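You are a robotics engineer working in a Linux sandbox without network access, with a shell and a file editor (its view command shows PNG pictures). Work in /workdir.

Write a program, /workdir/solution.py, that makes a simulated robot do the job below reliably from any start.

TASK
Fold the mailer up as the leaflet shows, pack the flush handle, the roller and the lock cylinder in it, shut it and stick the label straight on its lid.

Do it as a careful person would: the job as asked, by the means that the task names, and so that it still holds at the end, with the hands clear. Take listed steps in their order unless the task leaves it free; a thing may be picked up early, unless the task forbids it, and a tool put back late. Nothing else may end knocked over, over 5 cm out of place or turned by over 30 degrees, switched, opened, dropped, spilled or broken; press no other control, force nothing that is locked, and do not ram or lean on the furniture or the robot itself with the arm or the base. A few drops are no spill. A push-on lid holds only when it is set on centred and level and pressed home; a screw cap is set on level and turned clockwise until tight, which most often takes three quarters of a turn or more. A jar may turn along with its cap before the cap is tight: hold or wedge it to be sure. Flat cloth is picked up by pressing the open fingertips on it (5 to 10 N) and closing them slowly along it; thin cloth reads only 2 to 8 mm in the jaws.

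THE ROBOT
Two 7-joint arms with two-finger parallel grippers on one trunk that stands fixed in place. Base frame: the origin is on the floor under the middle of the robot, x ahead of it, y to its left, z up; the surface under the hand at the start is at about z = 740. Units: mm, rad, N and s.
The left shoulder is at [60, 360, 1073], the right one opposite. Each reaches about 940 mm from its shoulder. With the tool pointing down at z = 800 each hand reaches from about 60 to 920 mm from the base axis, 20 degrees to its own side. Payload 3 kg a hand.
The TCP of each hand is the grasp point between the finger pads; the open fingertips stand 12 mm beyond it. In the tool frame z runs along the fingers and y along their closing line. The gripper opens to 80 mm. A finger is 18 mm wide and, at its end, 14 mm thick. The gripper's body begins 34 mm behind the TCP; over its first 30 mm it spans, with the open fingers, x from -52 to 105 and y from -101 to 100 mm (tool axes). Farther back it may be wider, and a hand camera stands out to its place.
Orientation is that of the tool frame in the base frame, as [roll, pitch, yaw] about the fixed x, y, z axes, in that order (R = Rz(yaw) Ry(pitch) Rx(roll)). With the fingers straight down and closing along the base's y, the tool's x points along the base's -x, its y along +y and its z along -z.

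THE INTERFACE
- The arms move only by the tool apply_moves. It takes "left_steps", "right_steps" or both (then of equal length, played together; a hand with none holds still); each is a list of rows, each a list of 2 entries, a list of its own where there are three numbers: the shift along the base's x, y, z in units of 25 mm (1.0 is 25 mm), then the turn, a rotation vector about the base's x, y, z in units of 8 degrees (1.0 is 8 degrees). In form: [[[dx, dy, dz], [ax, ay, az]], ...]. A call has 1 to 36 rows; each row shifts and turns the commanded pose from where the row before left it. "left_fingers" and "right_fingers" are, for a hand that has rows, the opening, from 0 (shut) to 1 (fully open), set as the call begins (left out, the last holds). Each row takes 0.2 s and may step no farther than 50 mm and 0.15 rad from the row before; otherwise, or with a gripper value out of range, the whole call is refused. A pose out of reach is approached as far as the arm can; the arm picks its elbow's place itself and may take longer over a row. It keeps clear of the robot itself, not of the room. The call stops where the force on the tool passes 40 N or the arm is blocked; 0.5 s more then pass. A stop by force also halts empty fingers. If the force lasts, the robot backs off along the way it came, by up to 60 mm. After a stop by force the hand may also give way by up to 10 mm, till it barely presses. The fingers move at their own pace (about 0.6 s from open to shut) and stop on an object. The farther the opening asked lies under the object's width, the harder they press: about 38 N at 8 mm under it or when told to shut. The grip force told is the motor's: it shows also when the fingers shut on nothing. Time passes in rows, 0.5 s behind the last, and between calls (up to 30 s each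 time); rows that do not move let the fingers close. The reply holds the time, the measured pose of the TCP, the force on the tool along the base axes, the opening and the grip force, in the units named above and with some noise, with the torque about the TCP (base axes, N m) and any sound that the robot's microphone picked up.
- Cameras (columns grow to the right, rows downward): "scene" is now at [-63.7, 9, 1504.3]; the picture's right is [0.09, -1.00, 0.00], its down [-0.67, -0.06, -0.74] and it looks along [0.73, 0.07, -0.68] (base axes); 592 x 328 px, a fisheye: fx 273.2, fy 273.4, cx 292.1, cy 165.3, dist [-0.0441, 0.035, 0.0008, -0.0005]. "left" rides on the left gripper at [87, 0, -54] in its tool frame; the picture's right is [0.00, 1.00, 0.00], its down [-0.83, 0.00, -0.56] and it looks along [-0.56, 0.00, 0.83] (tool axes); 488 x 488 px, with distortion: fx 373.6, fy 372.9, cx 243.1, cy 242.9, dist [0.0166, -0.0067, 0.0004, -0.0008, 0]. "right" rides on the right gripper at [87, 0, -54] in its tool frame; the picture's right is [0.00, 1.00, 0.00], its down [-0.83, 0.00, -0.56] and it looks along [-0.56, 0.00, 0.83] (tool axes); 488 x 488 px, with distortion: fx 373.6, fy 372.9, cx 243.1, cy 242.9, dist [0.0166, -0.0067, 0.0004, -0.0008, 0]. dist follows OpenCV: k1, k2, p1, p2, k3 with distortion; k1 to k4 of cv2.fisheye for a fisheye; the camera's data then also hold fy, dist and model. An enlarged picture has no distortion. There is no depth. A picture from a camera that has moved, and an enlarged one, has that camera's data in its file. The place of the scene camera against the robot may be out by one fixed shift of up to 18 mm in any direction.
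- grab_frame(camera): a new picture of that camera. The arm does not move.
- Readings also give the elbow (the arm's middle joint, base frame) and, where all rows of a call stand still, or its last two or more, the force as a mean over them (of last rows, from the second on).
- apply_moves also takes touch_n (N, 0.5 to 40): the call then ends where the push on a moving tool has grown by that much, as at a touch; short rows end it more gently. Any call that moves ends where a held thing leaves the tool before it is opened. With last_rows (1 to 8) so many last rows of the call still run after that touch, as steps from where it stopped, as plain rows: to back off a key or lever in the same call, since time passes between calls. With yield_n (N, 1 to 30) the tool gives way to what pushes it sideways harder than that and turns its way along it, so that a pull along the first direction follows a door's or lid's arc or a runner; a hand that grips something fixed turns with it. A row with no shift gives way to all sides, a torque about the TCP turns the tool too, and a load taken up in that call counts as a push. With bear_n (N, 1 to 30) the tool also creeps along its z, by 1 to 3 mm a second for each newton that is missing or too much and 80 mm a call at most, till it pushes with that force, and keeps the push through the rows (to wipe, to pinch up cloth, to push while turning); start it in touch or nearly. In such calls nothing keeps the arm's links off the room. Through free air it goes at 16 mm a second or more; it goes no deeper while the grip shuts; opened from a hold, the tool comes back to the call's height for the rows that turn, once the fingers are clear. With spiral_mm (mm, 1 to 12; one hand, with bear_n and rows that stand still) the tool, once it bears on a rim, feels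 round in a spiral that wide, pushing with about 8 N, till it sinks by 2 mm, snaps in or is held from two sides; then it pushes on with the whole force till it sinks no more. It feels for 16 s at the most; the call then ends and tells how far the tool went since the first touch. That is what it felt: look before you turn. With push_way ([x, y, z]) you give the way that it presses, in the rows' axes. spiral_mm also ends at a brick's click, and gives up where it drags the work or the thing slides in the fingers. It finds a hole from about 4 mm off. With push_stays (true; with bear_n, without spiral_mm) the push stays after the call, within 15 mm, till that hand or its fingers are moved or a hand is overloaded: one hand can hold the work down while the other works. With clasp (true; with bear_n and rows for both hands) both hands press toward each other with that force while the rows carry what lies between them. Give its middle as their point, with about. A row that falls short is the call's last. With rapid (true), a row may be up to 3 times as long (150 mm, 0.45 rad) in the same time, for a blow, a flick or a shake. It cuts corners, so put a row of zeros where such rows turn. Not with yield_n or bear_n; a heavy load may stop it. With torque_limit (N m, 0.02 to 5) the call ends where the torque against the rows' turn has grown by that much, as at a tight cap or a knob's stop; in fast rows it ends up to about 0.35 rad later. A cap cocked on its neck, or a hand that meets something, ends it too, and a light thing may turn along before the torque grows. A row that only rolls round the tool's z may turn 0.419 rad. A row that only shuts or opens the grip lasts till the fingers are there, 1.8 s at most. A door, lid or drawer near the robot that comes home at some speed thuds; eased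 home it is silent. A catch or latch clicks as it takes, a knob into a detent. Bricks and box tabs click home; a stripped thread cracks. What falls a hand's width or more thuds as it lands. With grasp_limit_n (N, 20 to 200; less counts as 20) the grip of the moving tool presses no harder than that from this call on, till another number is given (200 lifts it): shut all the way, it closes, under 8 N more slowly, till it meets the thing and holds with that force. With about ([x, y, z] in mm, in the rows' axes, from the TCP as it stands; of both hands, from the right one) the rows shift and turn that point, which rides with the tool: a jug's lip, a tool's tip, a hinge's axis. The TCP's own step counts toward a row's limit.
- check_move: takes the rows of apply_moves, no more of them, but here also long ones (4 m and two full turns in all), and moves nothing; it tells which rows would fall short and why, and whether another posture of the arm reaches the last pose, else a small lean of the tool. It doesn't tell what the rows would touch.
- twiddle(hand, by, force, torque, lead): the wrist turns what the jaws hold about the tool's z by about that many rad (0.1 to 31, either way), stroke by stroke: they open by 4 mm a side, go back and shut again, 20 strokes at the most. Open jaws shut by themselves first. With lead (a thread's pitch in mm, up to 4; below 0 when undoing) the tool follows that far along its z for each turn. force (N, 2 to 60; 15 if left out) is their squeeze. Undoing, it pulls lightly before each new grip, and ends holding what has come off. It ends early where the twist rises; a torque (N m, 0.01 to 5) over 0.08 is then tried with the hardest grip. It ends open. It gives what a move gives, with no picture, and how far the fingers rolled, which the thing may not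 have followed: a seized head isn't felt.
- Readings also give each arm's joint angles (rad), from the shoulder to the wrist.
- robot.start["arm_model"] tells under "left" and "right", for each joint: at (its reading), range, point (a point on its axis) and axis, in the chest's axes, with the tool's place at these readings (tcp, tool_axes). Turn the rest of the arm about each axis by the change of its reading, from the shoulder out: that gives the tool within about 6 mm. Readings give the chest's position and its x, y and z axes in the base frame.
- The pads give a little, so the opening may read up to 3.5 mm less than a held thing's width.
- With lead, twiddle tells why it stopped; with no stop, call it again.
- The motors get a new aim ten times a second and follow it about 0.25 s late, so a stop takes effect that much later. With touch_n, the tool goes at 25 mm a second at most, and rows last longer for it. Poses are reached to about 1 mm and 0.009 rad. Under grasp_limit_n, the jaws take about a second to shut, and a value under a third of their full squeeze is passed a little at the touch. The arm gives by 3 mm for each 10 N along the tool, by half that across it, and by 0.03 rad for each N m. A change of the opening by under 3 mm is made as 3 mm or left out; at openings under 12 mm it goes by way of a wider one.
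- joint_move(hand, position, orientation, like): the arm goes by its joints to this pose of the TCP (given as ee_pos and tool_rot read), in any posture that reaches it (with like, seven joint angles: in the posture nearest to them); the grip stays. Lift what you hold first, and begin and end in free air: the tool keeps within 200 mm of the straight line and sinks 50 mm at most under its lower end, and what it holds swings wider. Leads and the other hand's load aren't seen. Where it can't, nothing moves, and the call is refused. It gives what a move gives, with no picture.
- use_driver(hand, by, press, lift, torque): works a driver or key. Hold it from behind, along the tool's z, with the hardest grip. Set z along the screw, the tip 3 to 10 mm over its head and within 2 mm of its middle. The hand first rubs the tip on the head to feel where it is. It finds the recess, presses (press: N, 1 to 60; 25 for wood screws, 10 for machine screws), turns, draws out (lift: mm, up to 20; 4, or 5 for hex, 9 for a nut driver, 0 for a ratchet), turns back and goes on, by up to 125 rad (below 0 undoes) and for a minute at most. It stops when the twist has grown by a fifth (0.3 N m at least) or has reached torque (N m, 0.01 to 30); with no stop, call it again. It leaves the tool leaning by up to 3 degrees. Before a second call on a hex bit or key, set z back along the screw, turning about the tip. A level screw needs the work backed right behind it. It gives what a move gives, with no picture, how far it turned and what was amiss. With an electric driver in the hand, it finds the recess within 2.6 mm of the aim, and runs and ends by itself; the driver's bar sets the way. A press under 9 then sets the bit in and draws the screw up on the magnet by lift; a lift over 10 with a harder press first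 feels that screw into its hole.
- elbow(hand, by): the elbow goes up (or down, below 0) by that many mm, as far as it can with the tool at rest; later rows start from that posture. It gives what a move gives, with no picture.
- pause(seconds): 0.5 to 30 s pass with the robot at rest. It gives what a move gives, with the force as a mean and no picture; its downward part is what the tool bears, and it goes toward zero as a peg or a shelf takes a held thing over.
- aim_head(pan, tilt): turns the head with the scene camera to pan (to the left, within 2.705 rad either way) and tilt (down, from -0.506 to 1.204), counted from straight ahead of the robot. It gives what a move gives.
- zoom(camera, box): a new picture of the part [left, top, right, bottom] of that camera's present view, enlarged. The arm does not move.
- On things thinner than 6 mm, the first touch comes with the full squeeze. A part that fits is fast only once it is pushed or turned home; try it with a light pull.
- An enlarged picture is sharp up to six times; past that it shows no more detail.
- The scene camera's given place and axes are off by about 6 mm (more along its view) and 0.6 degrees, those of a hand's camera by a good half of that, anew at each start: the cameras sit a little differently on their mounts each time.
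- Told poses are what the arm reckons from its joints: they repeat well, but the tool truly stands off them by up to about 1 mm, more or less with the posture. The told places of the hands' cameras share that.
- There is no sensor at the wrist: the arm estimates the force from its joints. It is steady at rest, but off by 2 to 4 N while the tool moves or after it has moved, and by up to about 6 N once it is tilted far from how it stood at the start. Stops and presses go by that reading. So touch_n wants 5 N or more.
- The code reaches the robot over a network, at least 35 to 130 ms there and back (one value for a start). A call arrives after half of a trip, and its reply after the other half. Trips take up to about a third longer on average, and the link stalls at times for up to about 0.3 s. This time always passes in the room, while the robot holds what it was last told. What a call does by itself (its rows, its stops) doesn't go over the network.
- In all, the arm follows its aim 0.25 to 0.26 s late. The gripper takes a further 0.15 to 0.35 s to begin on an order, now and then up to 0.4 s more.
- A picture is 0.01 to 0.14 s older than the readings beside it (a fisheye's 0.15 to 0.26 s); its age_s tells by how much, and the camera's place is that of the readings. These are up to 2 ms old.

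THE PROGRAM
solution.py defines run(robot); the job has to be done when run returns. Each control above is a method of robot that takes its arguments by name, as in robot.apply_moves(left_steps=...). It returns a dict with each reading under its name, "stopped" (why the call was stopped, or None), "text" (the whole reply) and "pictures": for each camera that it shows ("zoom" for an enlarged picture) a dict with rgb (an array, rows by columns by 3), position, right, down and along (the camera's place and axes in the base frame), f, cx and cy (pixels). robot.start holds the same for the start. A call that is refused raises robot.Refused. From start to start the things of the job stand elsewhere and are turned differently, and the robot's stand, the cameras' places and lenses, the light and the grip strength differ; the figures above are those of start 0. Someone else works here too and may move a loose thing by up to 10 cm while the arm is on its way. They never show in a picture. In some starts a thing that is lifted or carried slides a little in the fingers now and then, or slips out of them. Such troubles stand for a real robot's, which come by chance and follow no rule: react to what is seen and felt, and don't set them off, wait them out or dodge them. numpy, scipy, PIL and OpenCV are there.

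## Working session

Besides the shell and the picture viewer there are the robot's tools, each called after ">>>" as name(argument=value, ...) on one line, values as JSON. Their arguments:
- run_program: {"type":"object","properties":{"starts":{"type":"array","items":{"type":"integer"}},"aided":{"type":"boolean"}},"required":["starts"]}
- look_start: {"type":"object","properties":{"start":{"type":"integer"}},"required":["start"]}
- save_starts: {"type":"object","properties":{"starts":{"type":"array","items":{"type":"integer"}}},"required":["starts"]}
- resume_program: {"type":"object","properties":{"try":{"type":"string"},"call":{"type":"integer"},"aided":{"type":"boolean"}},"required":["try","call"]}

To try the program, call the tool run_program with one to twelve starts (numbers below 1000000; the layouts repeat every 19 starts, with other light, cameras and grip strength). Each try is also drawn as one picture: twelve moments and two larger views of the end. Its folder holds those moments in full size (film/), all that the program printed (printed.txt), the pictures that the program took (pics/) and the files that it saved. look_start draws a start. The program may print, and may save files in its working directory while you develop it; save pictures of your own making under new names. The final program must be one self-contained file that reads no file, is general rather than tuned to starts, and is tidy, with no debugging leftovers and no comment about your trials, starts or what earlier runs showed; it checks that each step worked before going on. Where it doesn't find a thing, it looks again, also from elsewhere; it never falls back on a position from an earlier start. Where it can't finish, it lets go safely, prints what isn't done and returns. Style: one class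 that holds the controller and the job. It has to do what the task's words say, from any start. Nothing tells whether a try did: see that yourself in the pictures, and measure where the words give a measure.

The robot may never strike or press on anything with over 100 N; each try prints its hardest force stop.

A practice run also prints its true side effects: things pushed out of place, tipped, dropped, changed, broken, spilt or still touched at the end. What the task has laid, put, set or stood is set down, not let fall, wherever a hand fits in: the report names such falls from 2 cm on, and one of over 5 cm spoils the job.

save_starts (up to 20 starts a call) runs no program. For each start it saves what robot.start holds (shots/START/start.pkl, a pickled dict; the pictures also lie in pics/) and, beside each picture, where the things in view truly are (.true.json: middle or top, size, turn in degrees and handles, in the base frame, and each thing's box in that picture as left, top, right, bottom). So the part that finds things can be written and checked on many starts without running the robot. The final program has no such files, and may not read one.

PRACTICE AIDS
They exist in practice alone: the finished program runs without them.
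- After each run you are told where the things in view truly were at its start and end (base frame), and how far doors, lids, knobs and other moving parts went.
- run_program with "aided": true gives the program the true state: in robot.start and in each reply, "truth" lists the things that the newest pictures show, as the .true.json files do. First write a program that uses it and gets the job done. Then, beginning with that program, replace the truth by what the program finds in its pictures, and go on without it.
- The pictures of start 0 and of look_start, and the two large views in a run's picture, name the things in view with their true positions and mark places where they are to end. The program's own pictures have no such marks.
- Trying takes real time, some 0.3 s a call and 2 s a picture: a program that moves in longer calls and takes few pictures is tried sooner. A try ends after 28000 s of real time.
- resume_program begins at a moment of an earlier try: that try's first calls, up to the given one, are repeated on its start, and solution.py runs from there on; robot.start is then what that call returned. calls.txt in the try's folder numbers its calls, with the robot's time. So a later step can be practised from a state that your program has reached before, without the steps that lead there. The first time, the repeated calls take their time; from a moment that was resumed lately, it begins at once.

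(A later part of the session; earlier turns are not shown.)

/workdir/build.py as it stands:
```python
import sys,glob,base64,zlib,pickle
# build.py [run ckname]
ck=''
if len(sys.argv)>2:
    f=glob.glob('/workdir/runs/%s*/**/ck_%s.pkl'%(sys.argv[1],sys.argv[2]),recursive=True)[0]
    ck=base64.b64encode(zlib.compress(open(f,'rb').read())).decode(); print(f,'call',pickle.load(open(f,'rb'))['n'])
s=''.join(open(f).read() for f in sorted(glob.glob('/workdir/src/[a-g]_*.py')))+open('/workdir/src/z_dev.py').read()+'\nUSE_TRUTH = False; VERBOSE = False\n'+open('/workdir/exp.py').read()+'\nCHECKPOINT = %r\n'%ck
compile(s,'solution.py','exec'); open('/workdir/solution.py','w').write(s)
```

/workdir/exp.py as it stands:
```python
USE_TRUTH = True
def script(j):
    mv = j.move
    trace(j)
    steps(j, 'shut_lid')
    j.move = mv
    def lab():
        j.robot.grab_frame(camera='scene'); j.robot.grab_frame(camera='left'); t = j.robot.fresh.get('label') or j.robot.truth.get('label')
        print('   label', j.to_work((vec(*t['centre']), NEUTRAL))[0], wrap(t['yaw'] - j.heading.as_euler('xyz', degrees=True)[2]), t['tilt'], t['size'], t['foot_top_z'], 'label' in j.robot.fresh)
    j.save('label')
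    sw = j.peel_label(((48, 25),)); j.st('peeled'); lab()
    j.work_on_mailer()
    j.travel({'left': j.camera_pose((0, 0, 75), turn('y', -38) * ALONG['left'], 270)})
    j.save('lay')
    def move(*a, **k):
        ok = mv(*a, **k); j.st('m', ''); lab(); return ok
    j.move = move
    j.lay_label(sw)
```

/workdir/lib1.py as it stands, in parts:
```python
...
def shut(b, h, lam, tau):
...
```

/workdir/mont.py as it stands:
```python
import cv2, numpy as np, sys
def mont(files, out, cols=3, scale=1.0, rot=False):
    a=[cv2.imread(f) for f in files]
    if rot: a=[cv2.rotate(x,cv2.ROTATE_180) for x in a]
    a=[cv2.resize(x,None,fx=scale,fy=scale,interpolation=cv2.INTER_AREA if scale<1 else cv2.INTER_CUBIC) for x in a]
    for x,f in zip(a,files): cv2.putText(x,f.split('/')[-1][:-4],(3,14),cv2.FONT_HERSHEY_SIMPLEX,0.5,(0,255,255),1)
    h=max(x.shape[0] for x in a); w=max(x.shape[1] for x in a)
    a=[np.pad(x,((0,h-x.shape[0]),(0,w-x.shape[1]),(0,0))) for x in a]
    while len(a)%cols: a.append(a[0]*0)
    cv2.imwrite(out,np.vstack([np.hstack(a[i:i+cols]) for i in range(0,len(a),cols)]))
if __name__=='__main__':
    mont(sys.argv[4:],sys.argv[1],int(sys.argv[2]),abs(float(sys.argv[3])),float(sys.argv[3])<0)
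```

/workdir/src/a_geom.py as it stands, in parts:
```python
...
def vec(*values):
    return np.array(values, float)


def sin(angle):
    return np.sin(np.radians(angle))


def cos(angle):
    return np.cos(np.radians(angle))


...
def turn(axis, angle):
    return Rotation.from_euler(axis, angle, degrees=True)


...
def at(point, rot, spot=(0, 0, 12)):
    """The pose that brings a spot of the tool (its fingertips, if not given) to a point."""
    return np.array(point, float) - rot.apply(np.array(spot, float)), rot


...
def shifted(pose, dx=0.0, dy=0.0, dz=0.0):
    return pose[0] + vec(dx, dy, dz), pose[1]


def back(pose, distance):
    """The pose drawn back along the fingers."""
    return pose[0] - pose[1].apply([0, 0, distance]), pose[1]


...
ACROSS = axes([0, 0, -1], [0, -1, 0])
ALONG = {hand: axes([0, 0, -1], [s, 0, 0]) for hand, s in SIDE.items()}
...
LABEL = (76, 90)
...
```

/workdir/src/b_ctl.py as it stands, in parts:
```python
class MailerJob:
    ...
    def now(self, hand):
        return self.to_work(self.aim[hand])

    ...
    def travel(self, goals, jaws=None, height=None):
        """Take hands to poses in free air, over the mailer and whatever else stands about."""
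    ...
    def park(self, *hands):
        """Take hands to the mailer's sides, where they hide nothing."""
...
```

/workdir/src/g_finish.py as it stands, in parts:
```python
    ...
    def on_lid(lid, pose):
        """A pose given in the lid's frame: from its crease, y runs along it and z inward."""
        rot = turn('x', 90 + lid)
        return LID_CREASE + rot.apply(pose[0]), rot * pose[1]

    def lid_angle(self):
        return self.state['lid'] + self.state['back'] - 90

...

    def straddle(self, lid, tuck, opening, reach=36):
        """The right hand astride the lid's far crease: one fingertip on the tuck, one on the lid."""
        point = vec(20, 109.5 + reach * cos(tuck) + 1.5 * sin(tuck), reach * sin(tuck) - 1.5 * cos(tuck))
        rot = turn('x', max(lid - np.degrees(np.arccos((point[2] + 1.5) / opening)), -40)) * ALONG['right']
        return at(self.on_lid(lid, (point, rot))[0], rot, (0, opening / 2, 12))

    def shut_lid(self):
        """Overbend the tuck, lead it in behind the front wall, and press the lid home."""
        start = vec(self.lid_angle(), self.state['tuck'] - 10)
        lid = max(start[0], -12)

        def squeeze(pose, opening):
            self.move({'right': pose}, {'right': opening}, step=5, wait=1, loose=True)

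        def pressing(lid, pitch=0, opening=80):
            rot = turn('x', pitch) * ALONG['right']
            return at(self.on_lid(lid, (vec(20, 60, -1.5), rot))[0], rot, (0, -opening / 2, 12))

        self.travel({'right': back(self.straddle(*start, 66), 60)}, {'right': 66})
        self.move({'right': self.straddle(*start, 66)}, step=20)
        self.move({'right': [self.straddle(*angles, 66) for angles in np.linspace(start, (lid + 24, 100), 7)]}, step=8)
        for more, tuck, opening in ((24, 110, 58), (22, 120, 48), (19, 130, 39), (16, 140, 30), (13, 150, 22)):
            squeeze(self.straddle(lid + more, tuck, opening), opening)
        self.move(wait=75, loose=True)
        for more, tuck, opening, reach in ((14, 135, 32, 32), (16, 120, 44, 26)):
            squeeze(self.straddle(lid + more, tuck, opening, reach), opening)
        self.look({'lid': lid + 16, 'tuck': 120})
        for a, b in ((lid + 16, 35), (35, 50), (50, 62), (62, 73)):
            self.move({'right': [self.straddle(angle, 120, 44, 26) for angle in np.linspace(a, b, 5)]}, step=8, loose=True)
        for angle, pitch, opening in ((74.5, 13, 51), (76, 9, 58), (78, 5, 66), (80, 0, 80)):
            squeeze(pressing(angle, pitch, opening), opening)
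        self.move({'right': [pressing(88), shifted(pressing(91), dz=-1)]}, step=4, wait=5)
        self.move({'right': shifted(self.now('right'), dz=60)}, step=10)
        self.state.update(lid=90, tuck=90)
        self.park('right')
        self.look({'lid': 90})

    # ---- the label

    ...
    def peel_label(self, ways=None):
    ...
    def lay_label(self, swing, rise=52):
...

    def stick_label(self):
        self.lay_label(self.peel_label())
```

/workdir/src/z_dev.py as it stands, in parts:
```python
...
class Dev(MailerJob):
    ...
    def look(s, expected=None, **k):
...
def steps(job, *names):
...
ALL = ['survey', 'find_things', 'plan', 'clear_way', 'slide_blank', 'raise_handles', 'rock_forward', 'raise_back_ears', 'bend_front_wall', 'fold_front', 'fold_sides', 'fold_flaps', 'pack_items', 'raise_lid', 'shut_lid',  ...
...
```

>>> resume_program(try="083_start8", call=411, aided=true)

```text
start 8: the program ran to its end; ended at 995 s after 91 calls; force stops 0; side effects: none; picture: runs/085_start8/film.png
truly, at the start (base frame, mm): mailer middle [393.0, -132.0, 741.0], turned -101.0 degrees; flush handle middle [630.0, 128.0, 748.0], turned -118.0 degrees; mailer inside top [397.0, -133.0, 743.0], turned -101.0 degrees; roller middle [360.0, 135.0, 748.0], turned 61.0 degrees; lock cylinder middle [544.0, 58.0, 747.0], turned -77.0 degrees; label middle [609.0, -498.0, 815.0], turned -80.0 degrees; mailer right lid wing middle [538.0, -282.0, 741.0], turned to 0.0 degrees (shut 90.0, open 0.0); mailer right back ear middle [451.0, -276.0, 741.0], turned to 0.0 degrees (shut 90.0, open 0.0); mailer left lid wing middle [585.0, -50.0, 741.0], turned to 0.0 degrees (shut 90.0, open 0.0); label feeder middle [646.0, -491.0, 777.0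], turned -80.0 degrees; mailer right wall top middle [360.0, -300.0, 741.0], turned to 0.0 degrees (shut 90.0, open 0.0); mailer right outer wall middle [366.0, -267.0, 741.0], turned to 0.0 degrees (shut 90.0, open 0.0); mailer right inner wall middle [353.0, -331.0, 741.0], turned to 0.0 degrees (shut 90.0, open 0.0); mailer lid middle [560.0, -166.0, 741.0], turned to -0.0 degrees (shut 90.0, open 0.0); mailer left back ear middle [502.0, -22.0, 741.0], turned to 0.0 degrees (shut 90.0, open 0.0); mailer back wall middle [478.0, -149.0, 741.0], turned to -0.0 degrees (shut 90.0, open 0.0)
truly, at the end (base frame, mm): mailer middle [356.0, -65.0, 741.0], turned -95.0 degrees; roller middle [359.0, -129.0, 751.0], turned -5.0 degrees; lock cylinder middle [334.0, -42.0, 750.0], turned -97.0 degrees; label middle [368.0, -80.0, 838.0], turned -95.0 degrees; mailer left lid wing middle [364.0, 31.0, 819.0], turned to 89.7 degrees (shut 90.0, open 0.0); mailer left wall top middle [366.0, 39.0, 801.0], turned to 86.6 degrees (shut 90.0, open 0.0); mailer left outer wall middle [366.0, 43.0, 771.0], turned to 89.5 degrees (shut 90.0, open 0.0); mailer left inner wall middle [365.0, 36.0, 772.0], turned to 92.7 degrees (shut 90.0, open 0.0); mailer lid middle [369.0, -67.0, 835.0], turned to 50.3 degrees (shut 90.0, open 0.0); mailer tuck flap middle [306.0, -61.0, 854.0], turned to 76.4 degrees (shut 90.0, open 0.0); mailer back wall middle [412.0, -71.0, 771.0], turned to 90.6 degrees (shut 90.0, open 0.0); mailer front wall middle [300.0, -60.0, 771.0], turned to 90.8 degrees (shut 90.0, open 0.0); label feeder middle [646.0, -491.0, 777.0], turned -80.0 degrees; mailer right lid wing middle [345.0, -163.0, 819.0], turned to 87.9 degrees (shut 90.0, open 0.0); mailer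 right wall top middle [346.0, -170.0, 801.0], turned to 84.9 degrees (shut 90.0, open 0.0); mailer right inner wall middle [346.0, -166.0, 772.0], turned to 94.3 degrees (shut 90.0, open 0.0)
truly, parts that move: mailer right lid wing turns from 90 (shut) to 0 (open) degrees: 0 at the start, 0 to 88.9 on the way, 87.9 at the end; mailer right back ear turns from 90 (shut) to 0 (open) degrees: 0 at the start, 0 to 0 on the way, 0 at the end; mailer left lid wing turns from 90 (shut) to 0 (open) degrees: 0 at the start, 0 to 89.8 on the way, 89.7 at the end; mailer right wall top turns from 90 (shut) to 0 (open) degrees: 0 at the start, 0 to 85.4 on the way, 84.9 at the end; mailer right outer wall turns from 90 (shut) to 0 (open) degrees: 0 at the start, 0 to 89.6 on the way, 89.6 at the end; mailer right inner wall turns from 90 (shut) to 0 (open) degrees: 0 at the start, 0 to 94.3 on the way, 94.3 at the end; mailer lid turns from 90 (shut) to 0 (open) degrees: -0 at the start, -13.7 to 88.6 on the way, 50.3 at the end; mailer left back ear turns from 90 (shut) to 0 (open) degrees: 0 at the start, 0 to 0 on the way, 0 at the end
-0.1]  
end @459 t=950
  [465] peeled r p[  5.  -7. 232.] e[-0.5 -0.2  0.7] F[ 1. -1. -2.] o0.3
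   label [  2.4  21.5 196. ] 0.4912055120029777 53 [76.0, 90.0, 0.0] [901.0, 972.0] True
  [469] m l p[-156.   -0.  169.] e[-0.3 -0.   0. ] F[ 2. -1. -0.] o23.7 | r p[ 16.  -6. 180.] e[0.6 0.  0.9] F[ 0.  0. -0.] o0.3   label [ 13.3  20.4 142. ] 0.08295448944420514 57 [76.0, 90.0, 0.0] [844.0, 919.0] True
  [472] m l p[-156.    0.  169.] e[-0.2  0.1  0.1] F[ 3. -0. -1.] o23.7 | r p[ 16. -17. 144.] e[0.6 0.3 0. ] F[-0. -2.  1.] o0.3   label [ 13.5  12.4 109. ] 0.08295448944420514 50 [76.0, 90.0, 0.0] [814.0, 884.0] True
  [475] m l p[-156.    0.  169.] e[-0.3  0.1  0. ] F[ 2.  0. -1.] o23.7 | r p[ 16. -22. 132.] e[0.5 0.2 0.5] F[ 0. -1.  1.] o0.3   label [ 13.5  11.4 100. ] 0.08295448944420514 42 [76.0, 90.0, 0.0] [809.0, 871.0] True
  [478] m l p[-156.    0.  169.] e[-0.2  0.1  0. ] F[ 2.  0. -0.] o23.7 | r p[ 16. -28. 115.] e[ 0.8 -0.   0.6] F[-1. -1.  4.] o0.3   label [13.6  9.4 90. ] 0.08295448944420514 27 [76.0, 90.0, 0.0] [806.0, 854.0] True
  [481] m l p[-156.    0.  169.] e[-0.2  0.1  0.1] F[ 2. -0. -0.] o23.7 | r p[ 16. -32. 100.] e[0.8 0.3 0.6] F[ 0. -0.  3.] o0.3   label [13.6  7.4 82. ] 1.0829544894442051 11 [76.0, 90.0, 0.0] [804.0, 840.0] True
  [484] m l p[-156.    0.  169.] e[-0.2  0.1  0. ] F[ 2.  0. -0.] o23.7 | r p[ 16. -35.  90.] e[0.6 1.3 3.1] F[-0.  5. 12.] o0.6   label [13.6  5.4 76. ] 0.08295448944420514 3 [76.0, 90.0, 0.0] [803.0, 830.0] True
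  [487] m l p[-156.    0.  169.] e[-0.3  0.1  0.1] F[1. 1. 0.] o23.7 | r p[ 16. -30.  93.] e[1.  0.2 1.3] F[ 0. -4.  2.] o16.2   label [13.6  4.4 75. ] 1.0829544894442051 4 [76.0, 90.0, 0.0] [803.0, 828.0] True
  [490] m l p[-156.    0.  169.] e[-0.2  0.1  0. ] F[1. 0. 0.] o23.7 | r p[ 16. -43.  93.] e[1.  1.4 0.7] F[-0.  3.  3.] o15.6   label [14.9 -6.6 75. ] 0.08295448944420514 6 [76.0, 90.0, 0.0] [803.0, 828.0] True
  [493] m l p[-156.    0.  169.] e[-0.2  0.2  0. ] F[ 1.  1. -0.] o23.7 | r p[ 16. -68.  93.] e[0.7 1.2 0.9] F[-0.  4.  3.] o15.6   label [ 20.3 -30.5  75. ] -7.917045510555795 6 [76.0, 90.0, 0.0] [803.0, 827.0] True
  [496] m l p[-156.    0.  169.] e[-0.4  0.2  0. ] F[ 1.  0. -0.] o23.7 | r p[ 36. -96. 128.] e[0.2 0.7 0.1] F[-1.  0. -1.] o16.5   label [ 22.1 -21.4  97. ] -7.917045510555795 40 [76.0, 90.0, 0.0] [808.0, 866.0] True
  [499] m l p[-156.    0.  169.] e[0.1 0.3 0.4] F[ 1.  0. -0.] o23.7   label [ 29.  -16.3  98. ] -3.917045510555795 42 [76.0, 90.0, 0.0] [808.0, 867.0] True
```

```bash
cd /workdir && head -28 runs/085_start8/printed.txt | cut -c1-160
```

```text
shut_lid @411 t=893
  [412] m r p[ 20. 132. 232.] e[-0.2  0.5  0.3] F[-1.  1.  0.] o65.7  [413]  true: [-1.1  0.7] -90.0 0 lid=-14 tuck=56
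  [414] m r p[ 19.  93. 187.] e[-0.7 -0.1  0.8] F[-1.  1. -1.] o65.7  [415]  true: [-1.1  0.7] -90.0 0 
  [416] m r p[ 20.  33. 144.] e[ 0.3 -0.2  0.8] F[-0.  1.  2.] o66.3  [417]  true: [-1.1  0.7] -90.0 0 lid=10 tuck=99
  [418] m r p[ 20.  33. 141.] e[0.2 1.1 0.5] F[-2.  1.  4.] o57.0  [419]  true: [-1.1  0.7] -90.0 0 tuck=111
  [420] m r p[ 20.  36. 143.] e[-0.   0.6  1.2] F[-2. -1.  3.] o47.7  [421]  true: [-1.1 -1.3] -90.0 0 lid=7 tuck=120
  [422] m r p[ 20.  40. 145.] e[ 0.1 -0.   1.3] F[-1. -1.  4.] o38.4  [423]  true: [-1.  -4.3] -90.0 0 lid=3 tuck=131
  [424] m r p[ 20.  45. 146.] e[-0.3  0.2  0.8] F[-1. -1.  2.] o29.7  [425]  true: [-1.  -4.3] -90.0 0 lid=-1 tuck=140
  [426] m r p[ 20.  50. 147.] e[-0.1  0.2 -0. ] F[-1. -1. -1.] o20.7  [427]  true: [-1.  -7.3] -90.0 0 lid=-5 tuck=152
  [430] m r p[ 20.  50. 147.] e[-0.2  0.2  0.1] F[-0. -1. -2.] o20.7  [431]  true: [-1.  -7.3] -90.0 0 
  [432] m r p[ 21.  51. 149.] e[0.5 1.  1. ] F[1. 2. 2.] o32.4  [433]  true: [-1.  -8.3] -90.0 0 lid=-7 tuck=134
  [434] m r p[ 20.  51. 153.] e[0.4 0.4 1.1] F[-1.  0.  2.] o44.7  [435]  true: [-1.  -8.3] -90.0 0 tuck=119
  [436] look moved[-8.3  1.1  0.1] err[-0.6 -0.9 -0.3]  
  [437] m r p[ 20.   6. 131.] e[0.  0.2 0.3] F[0. 2. 1.] o44.1  [438]  true: [-0.8 -3.5] -91.0 0 lid=29 tuck=125
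  [439] m r p[ 20. -10. 116.] e[0.3 0.8 0.8] F[-1. -0.  3.] o44.1  [440]  true: [-0.8 -3.5] -91.0 0 lid=44 tuck=127
  [441] m r p[ 21. -20. 101.] e[0.6 0.7 1.3] F[ 2. -0.  6.] o44.1  [442]  true: [-0.8 -3.5] -91.0 0 lid=56
  [443] m r p[ 20. -26.  87.] e[0.3 0.3 1.9] F[ 1. -0.  6.] o44.1  [444]  true: [-0.8 -3.5] -91.0 0 lid=68
  [445] m r p[ 20. -28.  85.] e[-0.2  0.1  1.5] F[-0.  1.  5.] o51.9  [446]  true: [-0.8 -3.5] -91.0 0 lid=70 tuck=115
  [447] m r p[ 20. -31.  84.] e[0.  0.7 0.3] F[-2.  2.  4.] o58.2  [448]  true: [-0.8 -4.5] -91.0 0 lid=73 tuck=103
  [449] m r p[ 21. -36.  84.] e[ 0.9 -0.1  0.3] F[-1.  2.  1.] o66.3  [450]  true: [-0.8 -5.5] -91.0 0 lid=75
  [451] m r p[ 20. -41.  85.] e[0.3 1.  0.7] F[-1.  2.  3.] o80.1  [452]  true: [-0.8 -6.5] -91.0 0 
  [453] m r p[ 20. -43.  74.] e[0.2 0.8 2.1] F[ 1. -2.  5.] o79.8  [454]  true: [-0.8 -6.5] -91.0 0 lid=89 tuck=91
  [455] m r p[ 21. -44. 131.] e[ 0.9 -0.4 -0.6] F[-0.  0. -2.] o80.1  [456]  true: [-0.8 -7.5] -91.0 0 lid=48
  [457] m   [458]  true: [-0.8 -7.5] -91.0 0 
  [459] look moved[-7.4  0.9 -0.7] err[-0.1 -0.3 -0.1]  
end @459 t=950
  [465] peeled r p[  5.  -7. 232.] e[-0.5 -0.2  0.7] F[ 1. -1. -2.] o0.3
   label [  2.4  21.5 196. ] 0.4912055120029777 53 [76.0, 90.0, 0.0] [901.0, 972.0] True
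```

```bash
cd /workdir
python3 - <<'EOF'
s=open('src/g_finish.py').read()
a=s.index("    def straddle("); b=s.index("    # ---- the label")
s=s[:a]+'''    def shut_lid(self):
        """Lead the tuck in behind the front wall and press the lid home.

        The hand sits astride the lid's far crease, one fingertip on the tuck and one on the
        lid. The tuck is bent no more than it must be: its spring is what keeps the lid shut.
        """
        def astride(lid, tuck):
            point = vec(20, 109.5 + 40 * cos(tuck) + 1.5 * sin(tuck), 40 * sin(tuck) - 1.5 * cos(tuck))
            rot = turn('x', max(lid - np.degrees(np.arccos((point[2] + 1.5) / 70)), -40)) * ALONG['right']
            return at(self.on_lid(lid, (point, rot))[0], rot, (0, 35, 12))

        def pressing(lid, pitch=0, reach=45):
            rot = turn('x', pitch) * ALONG['right']
            return at(self.on_lid(lid, (vec(20, reach, -1.5), rot))[0], rot, (0, -40, 12))

        start = vec(self.lid_angle(), self.state['tuck'] - 10)
        self.travel({'right': back(astride(*start), 60)}, {'right': 70})
        self.move({'right': astride(*start)}, step=20)
        for a, b in ((start, (12, 100)), ((12, 100), (30, 114)), ((30, 114), (45, 114)), ((45, 114), (58, 114)), ((58, 114), (68, 114))):
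            self.move({'right': [astride(*angles) for angles in np.linspace(a, b, 6)[1:]]}, step=8, loose=True)
        self.move({'right': pressing(71, 8, 37)}, {'right': 80}, step=4, wait=2, loose=True)
        self.move({'right': [pressing(75, -4, 37), pressing(80, -10, 37)]}, step=4, loose=True)
        self.move({'right': [pressing(88, -10, 37), shifted(pressing(91, -10, 37), dz=-3)]}, step=4, wait=50, loose=True)
        self.move({'right': shifted(self.now('right'), dz=60)}, step=10)
        self.state.update(lid=90, tuck=90)
        self.park('right')
        self.look({'lid': 90})

'''+s[b:]
open('src/g_finish.py','w').write(s)
EOF
sed -i "s/^    j.save('label')/    j.save('label'); assert j.state['lid'] > 85/" exp.py
python3 build.py 083 shut_lid
```

```text
/workdir/runs/083_start8/ck_shut_lid.pkl call 411
```

>>> resume_program(try="083_start8", call=411, aided=true)

```text
start 8: the program ran to its end; ended at 975 s after 69 calls; force stops 0; side effects: none; picture: runs/086_start8/film.png
truly, at the start (base frame, mm): mailer middle [393.0, -132.0, 741.0], turned -101.0 degrees; flush handle middle [630.0, 128.0, 748.0], turned -118.0 degrees; mailer inside top [397.0, -133.0, 743.0], turned -101.0 degrees; roller middle [360.0, 135.0, 748.0], turned 61.0 degrees; lock cylinder middle [544.0, 58.0, 747.0], turned -77.0 degrees; label middle [609.0, -498.0, 815.0], turned -80.0 degrees; mailer right lid wing middle [538.0, -282.0, 741.0], turned to 0.0 degrees (shut 90.0, open 0.0); mailer right back ear middle [451.0, -276.0, 741.0], turned to 0.0 degrees (shut 90.0, open 0.0); mailer left lid wing middle [585.0, -50.0, 741.0], turned to 0.0 degrees (shut 90.0, open 0.0); label feeder middle [646.0, -491.0, 777.0], turned -80.0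 degrees; mailer right wall top middle [360.0, -300.0, 741.0], turned to 0.0 degrees (shut 90.0, open 0.0); mailer right outer wall middle [366.0, -267.0, 741.0], turned to 0.0 degrees (shut 90.0, open 0.0); mailer right inner wall middle [353.0, -331.0, 741.0], turned to 0.0 degrees (shut 90.0, open 0.0); mailer lid middle [560.0, -166.0, 741.0], turned to -0.0 degrees (shut 90.0, open 0.0); mailer left back ear middle [502.0, -22.0, 741.0], turned to 0.0 degrees (shut 90.0, open 0.0); mailer back wall middle [478.0, -149.0, 741.0], turned to -0.0 degrees (shut 90.0, open 0.0)
truly, at the end (base frame, mm): mailer middle [405.0, -51.0, 741.0], turned -91.0 degrees; label middle [404.0, -65.0, 800.0], turned -90.0 degrees; mailer left wall top middle [406.0, 54.0, 801.0], turned to 86.9 degrees (shut 90.0, open 0.0); mailer left lid wing middle [407.0, 46.0, 777.0], turned to 89.7 degrees (shut 90.0, open 0.0); mailer left outer wall middle [406.0, 58.0, 771.0], turned to 89.5 degrees (shut 90.0, open 0.0); mailer left inner wall middle [406.0, 50.0, 772.0], turned to 92.4 degrees (shut 90.0, open 0.0); mailer lid middle [406.0, -51.0, 798.0], turned to 91.2 degrees (shut 90.0, open 0.0); mailer tuck flap middle [352.0, -51.0, 770.0], turned to 88.4 degrees (shut 90.0, open 0.0); mailer front wall middle [349.0, -50.0, 771.0], turned to 89.3 degrees (shut 90.0, open 0.0); mailer back wall middle [461.0, -52.0, 771.0], turned to 91.1 degrees (shut 90.0, open 0.0); label feeder middle [646.0, -491.0, 777.0], turned -80.0 degrees; mailer right wall top middle [404.0, -156.0, 801.0], turned to 85.2 degrees (shut 90.0, open 0.0); mailer right inner wall middle [404.0, -152.0, 772.0], turned to 94.1 degrees (shut 90.0, open 0.0); mailer right outer wall middle [404.0, -160.0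, 771.0], turned to 89.5 degrees (shut 90.0, open 0.0); louvre slat middle [481.0, -745.0, 764.0], turned -90.0 degrees; louvre slat middle [451.0, -745.0, 764.0], turned -90.0 degrees
truly, parts that move: mailer right lid wing turns from 90 (shut) to 0 (open) degrees: 0 at the start, 0 to 89 on the way, 89 at the end; mailer right back ear turns from 90 (shut) to 0 (open) degrees: 0 at the start, 0 to 0 on the way, 0 at the end; mailer left lid wing turns from 90 (shut) to 0 (open) degrees: 0 at the start, 0 to 89.8 on the way, 89.7 at the end; mailer right wall top turns from 90 (shut) to 0 (open) degrees: 0 at the start, 0 to 85.4 on the way, 85.2 at the end; mailer right outer wall turns from 90 (shut) to 0 (open) degrees: 0 at the start, 0 to 89.6 on the way, 89.5 at the end; mailer right inner wall turns from 90 (shut) to 0 (open) degrees: 0 at the start, 0 to 94.1 on the way, 94.1 at the end; mailer lid turns from 90 (shut) to 0 (open) degrees: -0 at the start, -13.7 to 91.2 on the way, 91.2 at the end; mailer left back ear turns from 90 (shut) to 0 (open) degrees: 0 at the start, 0 to 0 on the way, 0 at the end
  0.6]  
end @437 t=929
  [443] peeled r p[  6.  -7. 230.] e[ 0.5  0.1 -0.8] F[ 0. -1. -2.] o0.3
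   label [  2.7  20.1 195. ] -0.004366327203399578 53 [76.0, 90.0, 0.0] [899.0, 971.0] True
  [447] m l p[-155.    1.  169.] e[-0.3  0.2  0.2] F[ 1.  1. -0.] o23.7 | r p[ 14.  -7. 179.] e[-0.7 -0.6 -0.4] F[ 1. -1. -0.] o0.3   label [ 11.8  18.7 141. ] 0.3932869380610384 57 [76.0, 90.0, 0.0] [844.0, 919.0] True
  [450] m l p[-155.    1.  169.] e[-0.1  0.4  0.2] F[ 0. -0.  0.] o23.7 | r p[ 15. -18. 143.] e[-0.5 -0.4 -1. ] F[ 1. -2.  0.] o0.3   label [ 11.9   6.7 106. ] 0.3932869380610384 57 [76.0, 90.0, 0.0] [809.0, 884.0] True
  [453] m l p[-155.    1.  169.] e[-0.1  0.4  0.2] F[0. 0. 0.] o23.7 | r p[ 14. -22. 131.] e[-0.6  0.1  0. ] F[ 1. -0.  1.] o0.3   label [11.9  6.7 96. ] 0.3932869380610384 51 [76.0, 90.0, 0.0] [801.0, 871.0] True
  [456] m l p[-155.    1.  169.] e[-0.1  0.4  0.2] F[0. 0. 0.] o23.7 | r p[ 15. -28. 114.] e[-0.2 -0.2 -0.6] F[ 1. -0.  0.] o0.3   label [11.9  7.7 88. ] 0.3932869380610384 34 [76.0, 90.0, 0.0] [801.0, 854.0] True
  [459] m l p[-155.    1.  169.] e[-0.1  0.4  0.2] F[0. 0. 0.] o23.7 | r p[ 15. -33.  98.] e[ 0.1 -0.5 -0.8] F[-1.  0.  1.] o0.3   label [12.9  4.7 80. ] 0.3932869380610384 22 [76.0, 90.0, 0.0] [801.0, 839.0] True
  [462] m l p[-155.    1.  169.] e[-0.1  0.4  0.2] F[ 1.  0. -0.] o23.7 | r p[ 15. -36.  86.] e[-0.3  0.2 -0.7] F[-0.  2.  1.] o0.3   label [11.9  2.7 74. ] 0.3932869380610384 1 [76.0, 90.0, 0.0] [801.0, 827.0] True
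  [465] m l p[-155.    1.  169.] e[-0.1  0.4  0.2] F[ 1.  0. -0.] o23.7 | r p[ 15. -30.  91.] e[ 0.2 -0.2 -1.1] F[-1. -2. -1.] o16.5   label [12.9  4.7 74. ] 0.3932869380610384 9 [76.0, 90.0, 0.0] [801.0, 826.0] True
  [468] m l p[-155.    1.  169.] e[-0.1  0.4  0.2] F[1. 1. 1.] o23.7 | r p[ 15. -44.  92.] e[-0.2 -0.2 -0.5] F[ 1.  1. -1.] o16.5   label [12.9  1.7 69. ] 0.3932869380610384 10 [76.0, 90.0, 0.0] [801.0, 816.0] True
  [471] m l p[-155.    1.  169.] e[-0.1  0.3  0.2] F[1. 1. 1.] o23.7 | r p[ 15. -70.  92.] e[ 0.3 -0.7 -0.2] F[-0. -0. -0.] o16.5   label [12.9  1.7 60. ] 0.3932869380610384 2 [76.0, 90.0, 0.0] [798.0, 802.0] True
  [474] m l p[-155.    1.  169.] e[-0.4  0.5  0.1] F[1. 1. 1.] o23.7 | r p[ 36. -97. 127.] e[-0.1 -0.  -0.6] F[ 0.  1. -1.] o16.5   label [12.9  1.7 60. ] 0.3932869380610384 2 [76.0, 90.0, 0.0] [798.0, 802.0] True
  [477] m l p[-155.    1.  169.] e[0.1 0.2 0.3] F[ 2. -1.  1.] o23.7   label [12.9  1.7 60. ] 0.3932869380610384 2 [76.0, 90.0, 0.0] [798.0, 802.0] True
```

```bash
cd /workdir && head -17 runs/086_start8/printed.txt | cut -c1-160; ls runs/086_start8/pics | tail -6; cd runs/086_start8/pics; python3 /workdir/mont.py /workdir/v/b.png 3 0.8 $(ls *left.png | tail -9 | sed -n '1p;3p;4p;5p;6p;9p')
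```

```text
shut_lid @411 t=893
  [412] m r p[ 20. 131. 234.] e[-0.  -0.   0.6] F[-1.  1.  0.] o69.9  [413]  true: [-1.1  0.7] -90.0 0 lid=-14 tuck=56
  [414] m r p[ 20.  93. 188.] e[-0.5  0.   0.3] F[-1.  0. -1.] o69.9  [415]  true: [-1.1  0.7] -90.0 0 
  [416] m r p[ 20.  31. 141.] e[0.2 0.2 0.5] F[-2. -0.  2.] o70.2  [417]  true: [-1.1  0.7] -90.0 0 lid=10 tuck=100
  [418] m r p[ 20.  14. 120.] e[0.1 0.3 1.2] F[ 1. -0.  5.] o70.5  [419]  true: [-1.1  0.7] -90.0 0 lid=27 tuck=113
  [420] m r p[ 20.   0. 106.] e[-0.3  0.   0.6] F[1. 0. 2.] o70.8  [421]  true: [-1.1  1.7] -90.0 0 lid=42
  [422] m r p[20. -8. 94.] e[0.5 0.4 1.7] F[1. 0. 5.] o70.8  [423]  true: [-1.1  2.7] -90.0 0 lid=54
  [424] m r p[ 20. -13.  82.] e[-0.3  0.   1.8] F[-0. -1.  6.] o70.8  [425]  true: [-1.1  3.7] -90.0 0 lid=64
  [426] m r p[ 20. -18.  82.] e[-0.1  1.5  2.2] F[-2.  3.  5.] o80.1  [427]  true: [-1.1  1.7] -91.0 0 tuck=104
  [428] m r p[ 20. -16.  88.] e[-0.   1.1  1.2] F[ 1. -0.  4.] o79.5  [429]  true: [-1.1  1.7] -91.0 0 lid=76 tuck=100
  [431] m r p[ 20. -17.  80.] e[-0.3  1.   3.3] F[-0. -1. 10.] o79.5  [432]  true: [-1.1  1.7] -91.0 0 lid=91 tuck=88
  [433] m r p[ 20. -18. 137.] e[ 0.4  0.1 -0.5] F[-1.  1. -2.] o79.8  [434]  true: [-1.1  1.7] -91.0 0 
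  [435] m   [436]  true: [-1.1  1.7] -91.0 0 
  [437] look moved[ 1.7  1.1 -0.9] err[-0.6 -1.1  0.6]  
end @437 t=929
  [443] peeled r p[  6.  -7. 230.] e[ 0.5  0.1 -0.8] F[ 0. -1. -2.] o0.3
   label [  2.7  20.1 195. ] -0.004366327203399578 53 [76.0, 90.0, 0.0] [899.0, 971.0] True
536_left.json
536_left.png
538_scene.json
538_scene.png
539_left.json
539_left.png
```

View /workdir/v/b.png

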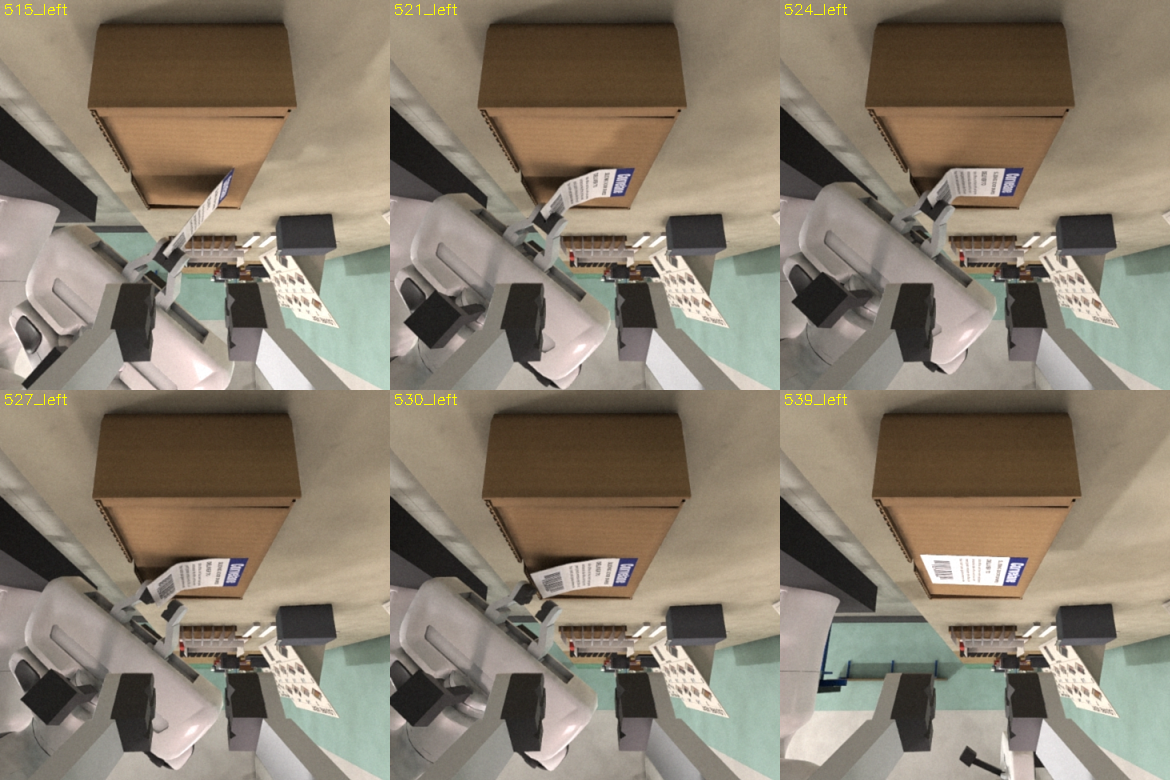

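```bash
cd /workdir
python3 - <<'EOF'
s=open('src/g_finish.py').read()
s=s.replace('''        def astride(lid, tuck):
            point = vec(20, 109.5 + 40 * cos(tuck) + 1.5 * sin(tuck), 40 * sin(tuck) - 1.5 * cos(tuck))''','''        def astride(lid, tuck, reach):
            point = vec(20, 109.5 + reach * cos(tuck) + 1.5 * sin(tuck), reach * sin(tuck) - 1.5 * cos(tuck))''')
a=s.index("        def pressing("); b=s.index("        self.move({'right': shifted(self.now('right'), dz=60)}, step=10)")
s=s[:a]+'''        def pressing(lid, pitch, dz=0):
            rot = turn('x', pitch) * ALONG['right']
            return shifted(at(self.on_lid(lid, (vec(20, 37, -1.5), rot))[0], rot, (0, -40, 12)), dz=dz)

        way = [(self.lid_angle(), self.state['tuck'] - 10, 40), (12, 100, 40), (30, 114, 40), (66, 114, 40), (77, 108, 24)]
        way[1] = np.maximum(way[1], vec(way[0][0] + 5, 0, 0))
        self.travel({'right': back(astride(*way[0]), 60)}, {'right': 70})
        self.move({'right': astride(*way[0])}, step=20)
        self.move({'right': [astride(*values) for start, end in zip(way, way[1:])
                             for values in np.linspace(start, end, 9)[1:]]}, step=8, loose=True)
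        self.move({'right': pressing(79, 2)}, {'right': 80}, step=4, wait=2, loose=True)
        self.move({'right': [pressing(83, -10), pressing(91, -10, -3)]}, step=4, wait=50, loose=True)
'''+s[b:]
s=s.replace('''    def stick_label(self):
        self.lay_label(self.peel_label())
''','''    def press_label(self):
        """Dab the label down from its far end to its near one."""
        self.look()
        self.travel({'right': at((12, 36, 90), ACROSS)}, {'right': 24})
        self.move({'right': [at((12, y, 59 + 0.02 * y + up), ACROSS)
                             for y in (36, 18, 0, -18, -36) for up in (7, 0, 0, 7)]}, step=5)
        self.park('right')

    def stick_label(self):
        self.lay_label(self.peel_label())
        self.press_label()
''')
open('src/g_finish.py','w').write(s)
EOF
cat > exp.py <<'EOF'
USE_TRUTH = True
def script(j):
    steps(j, *ALL)
EOF
python3 build.py
```

```text
(no output)
```

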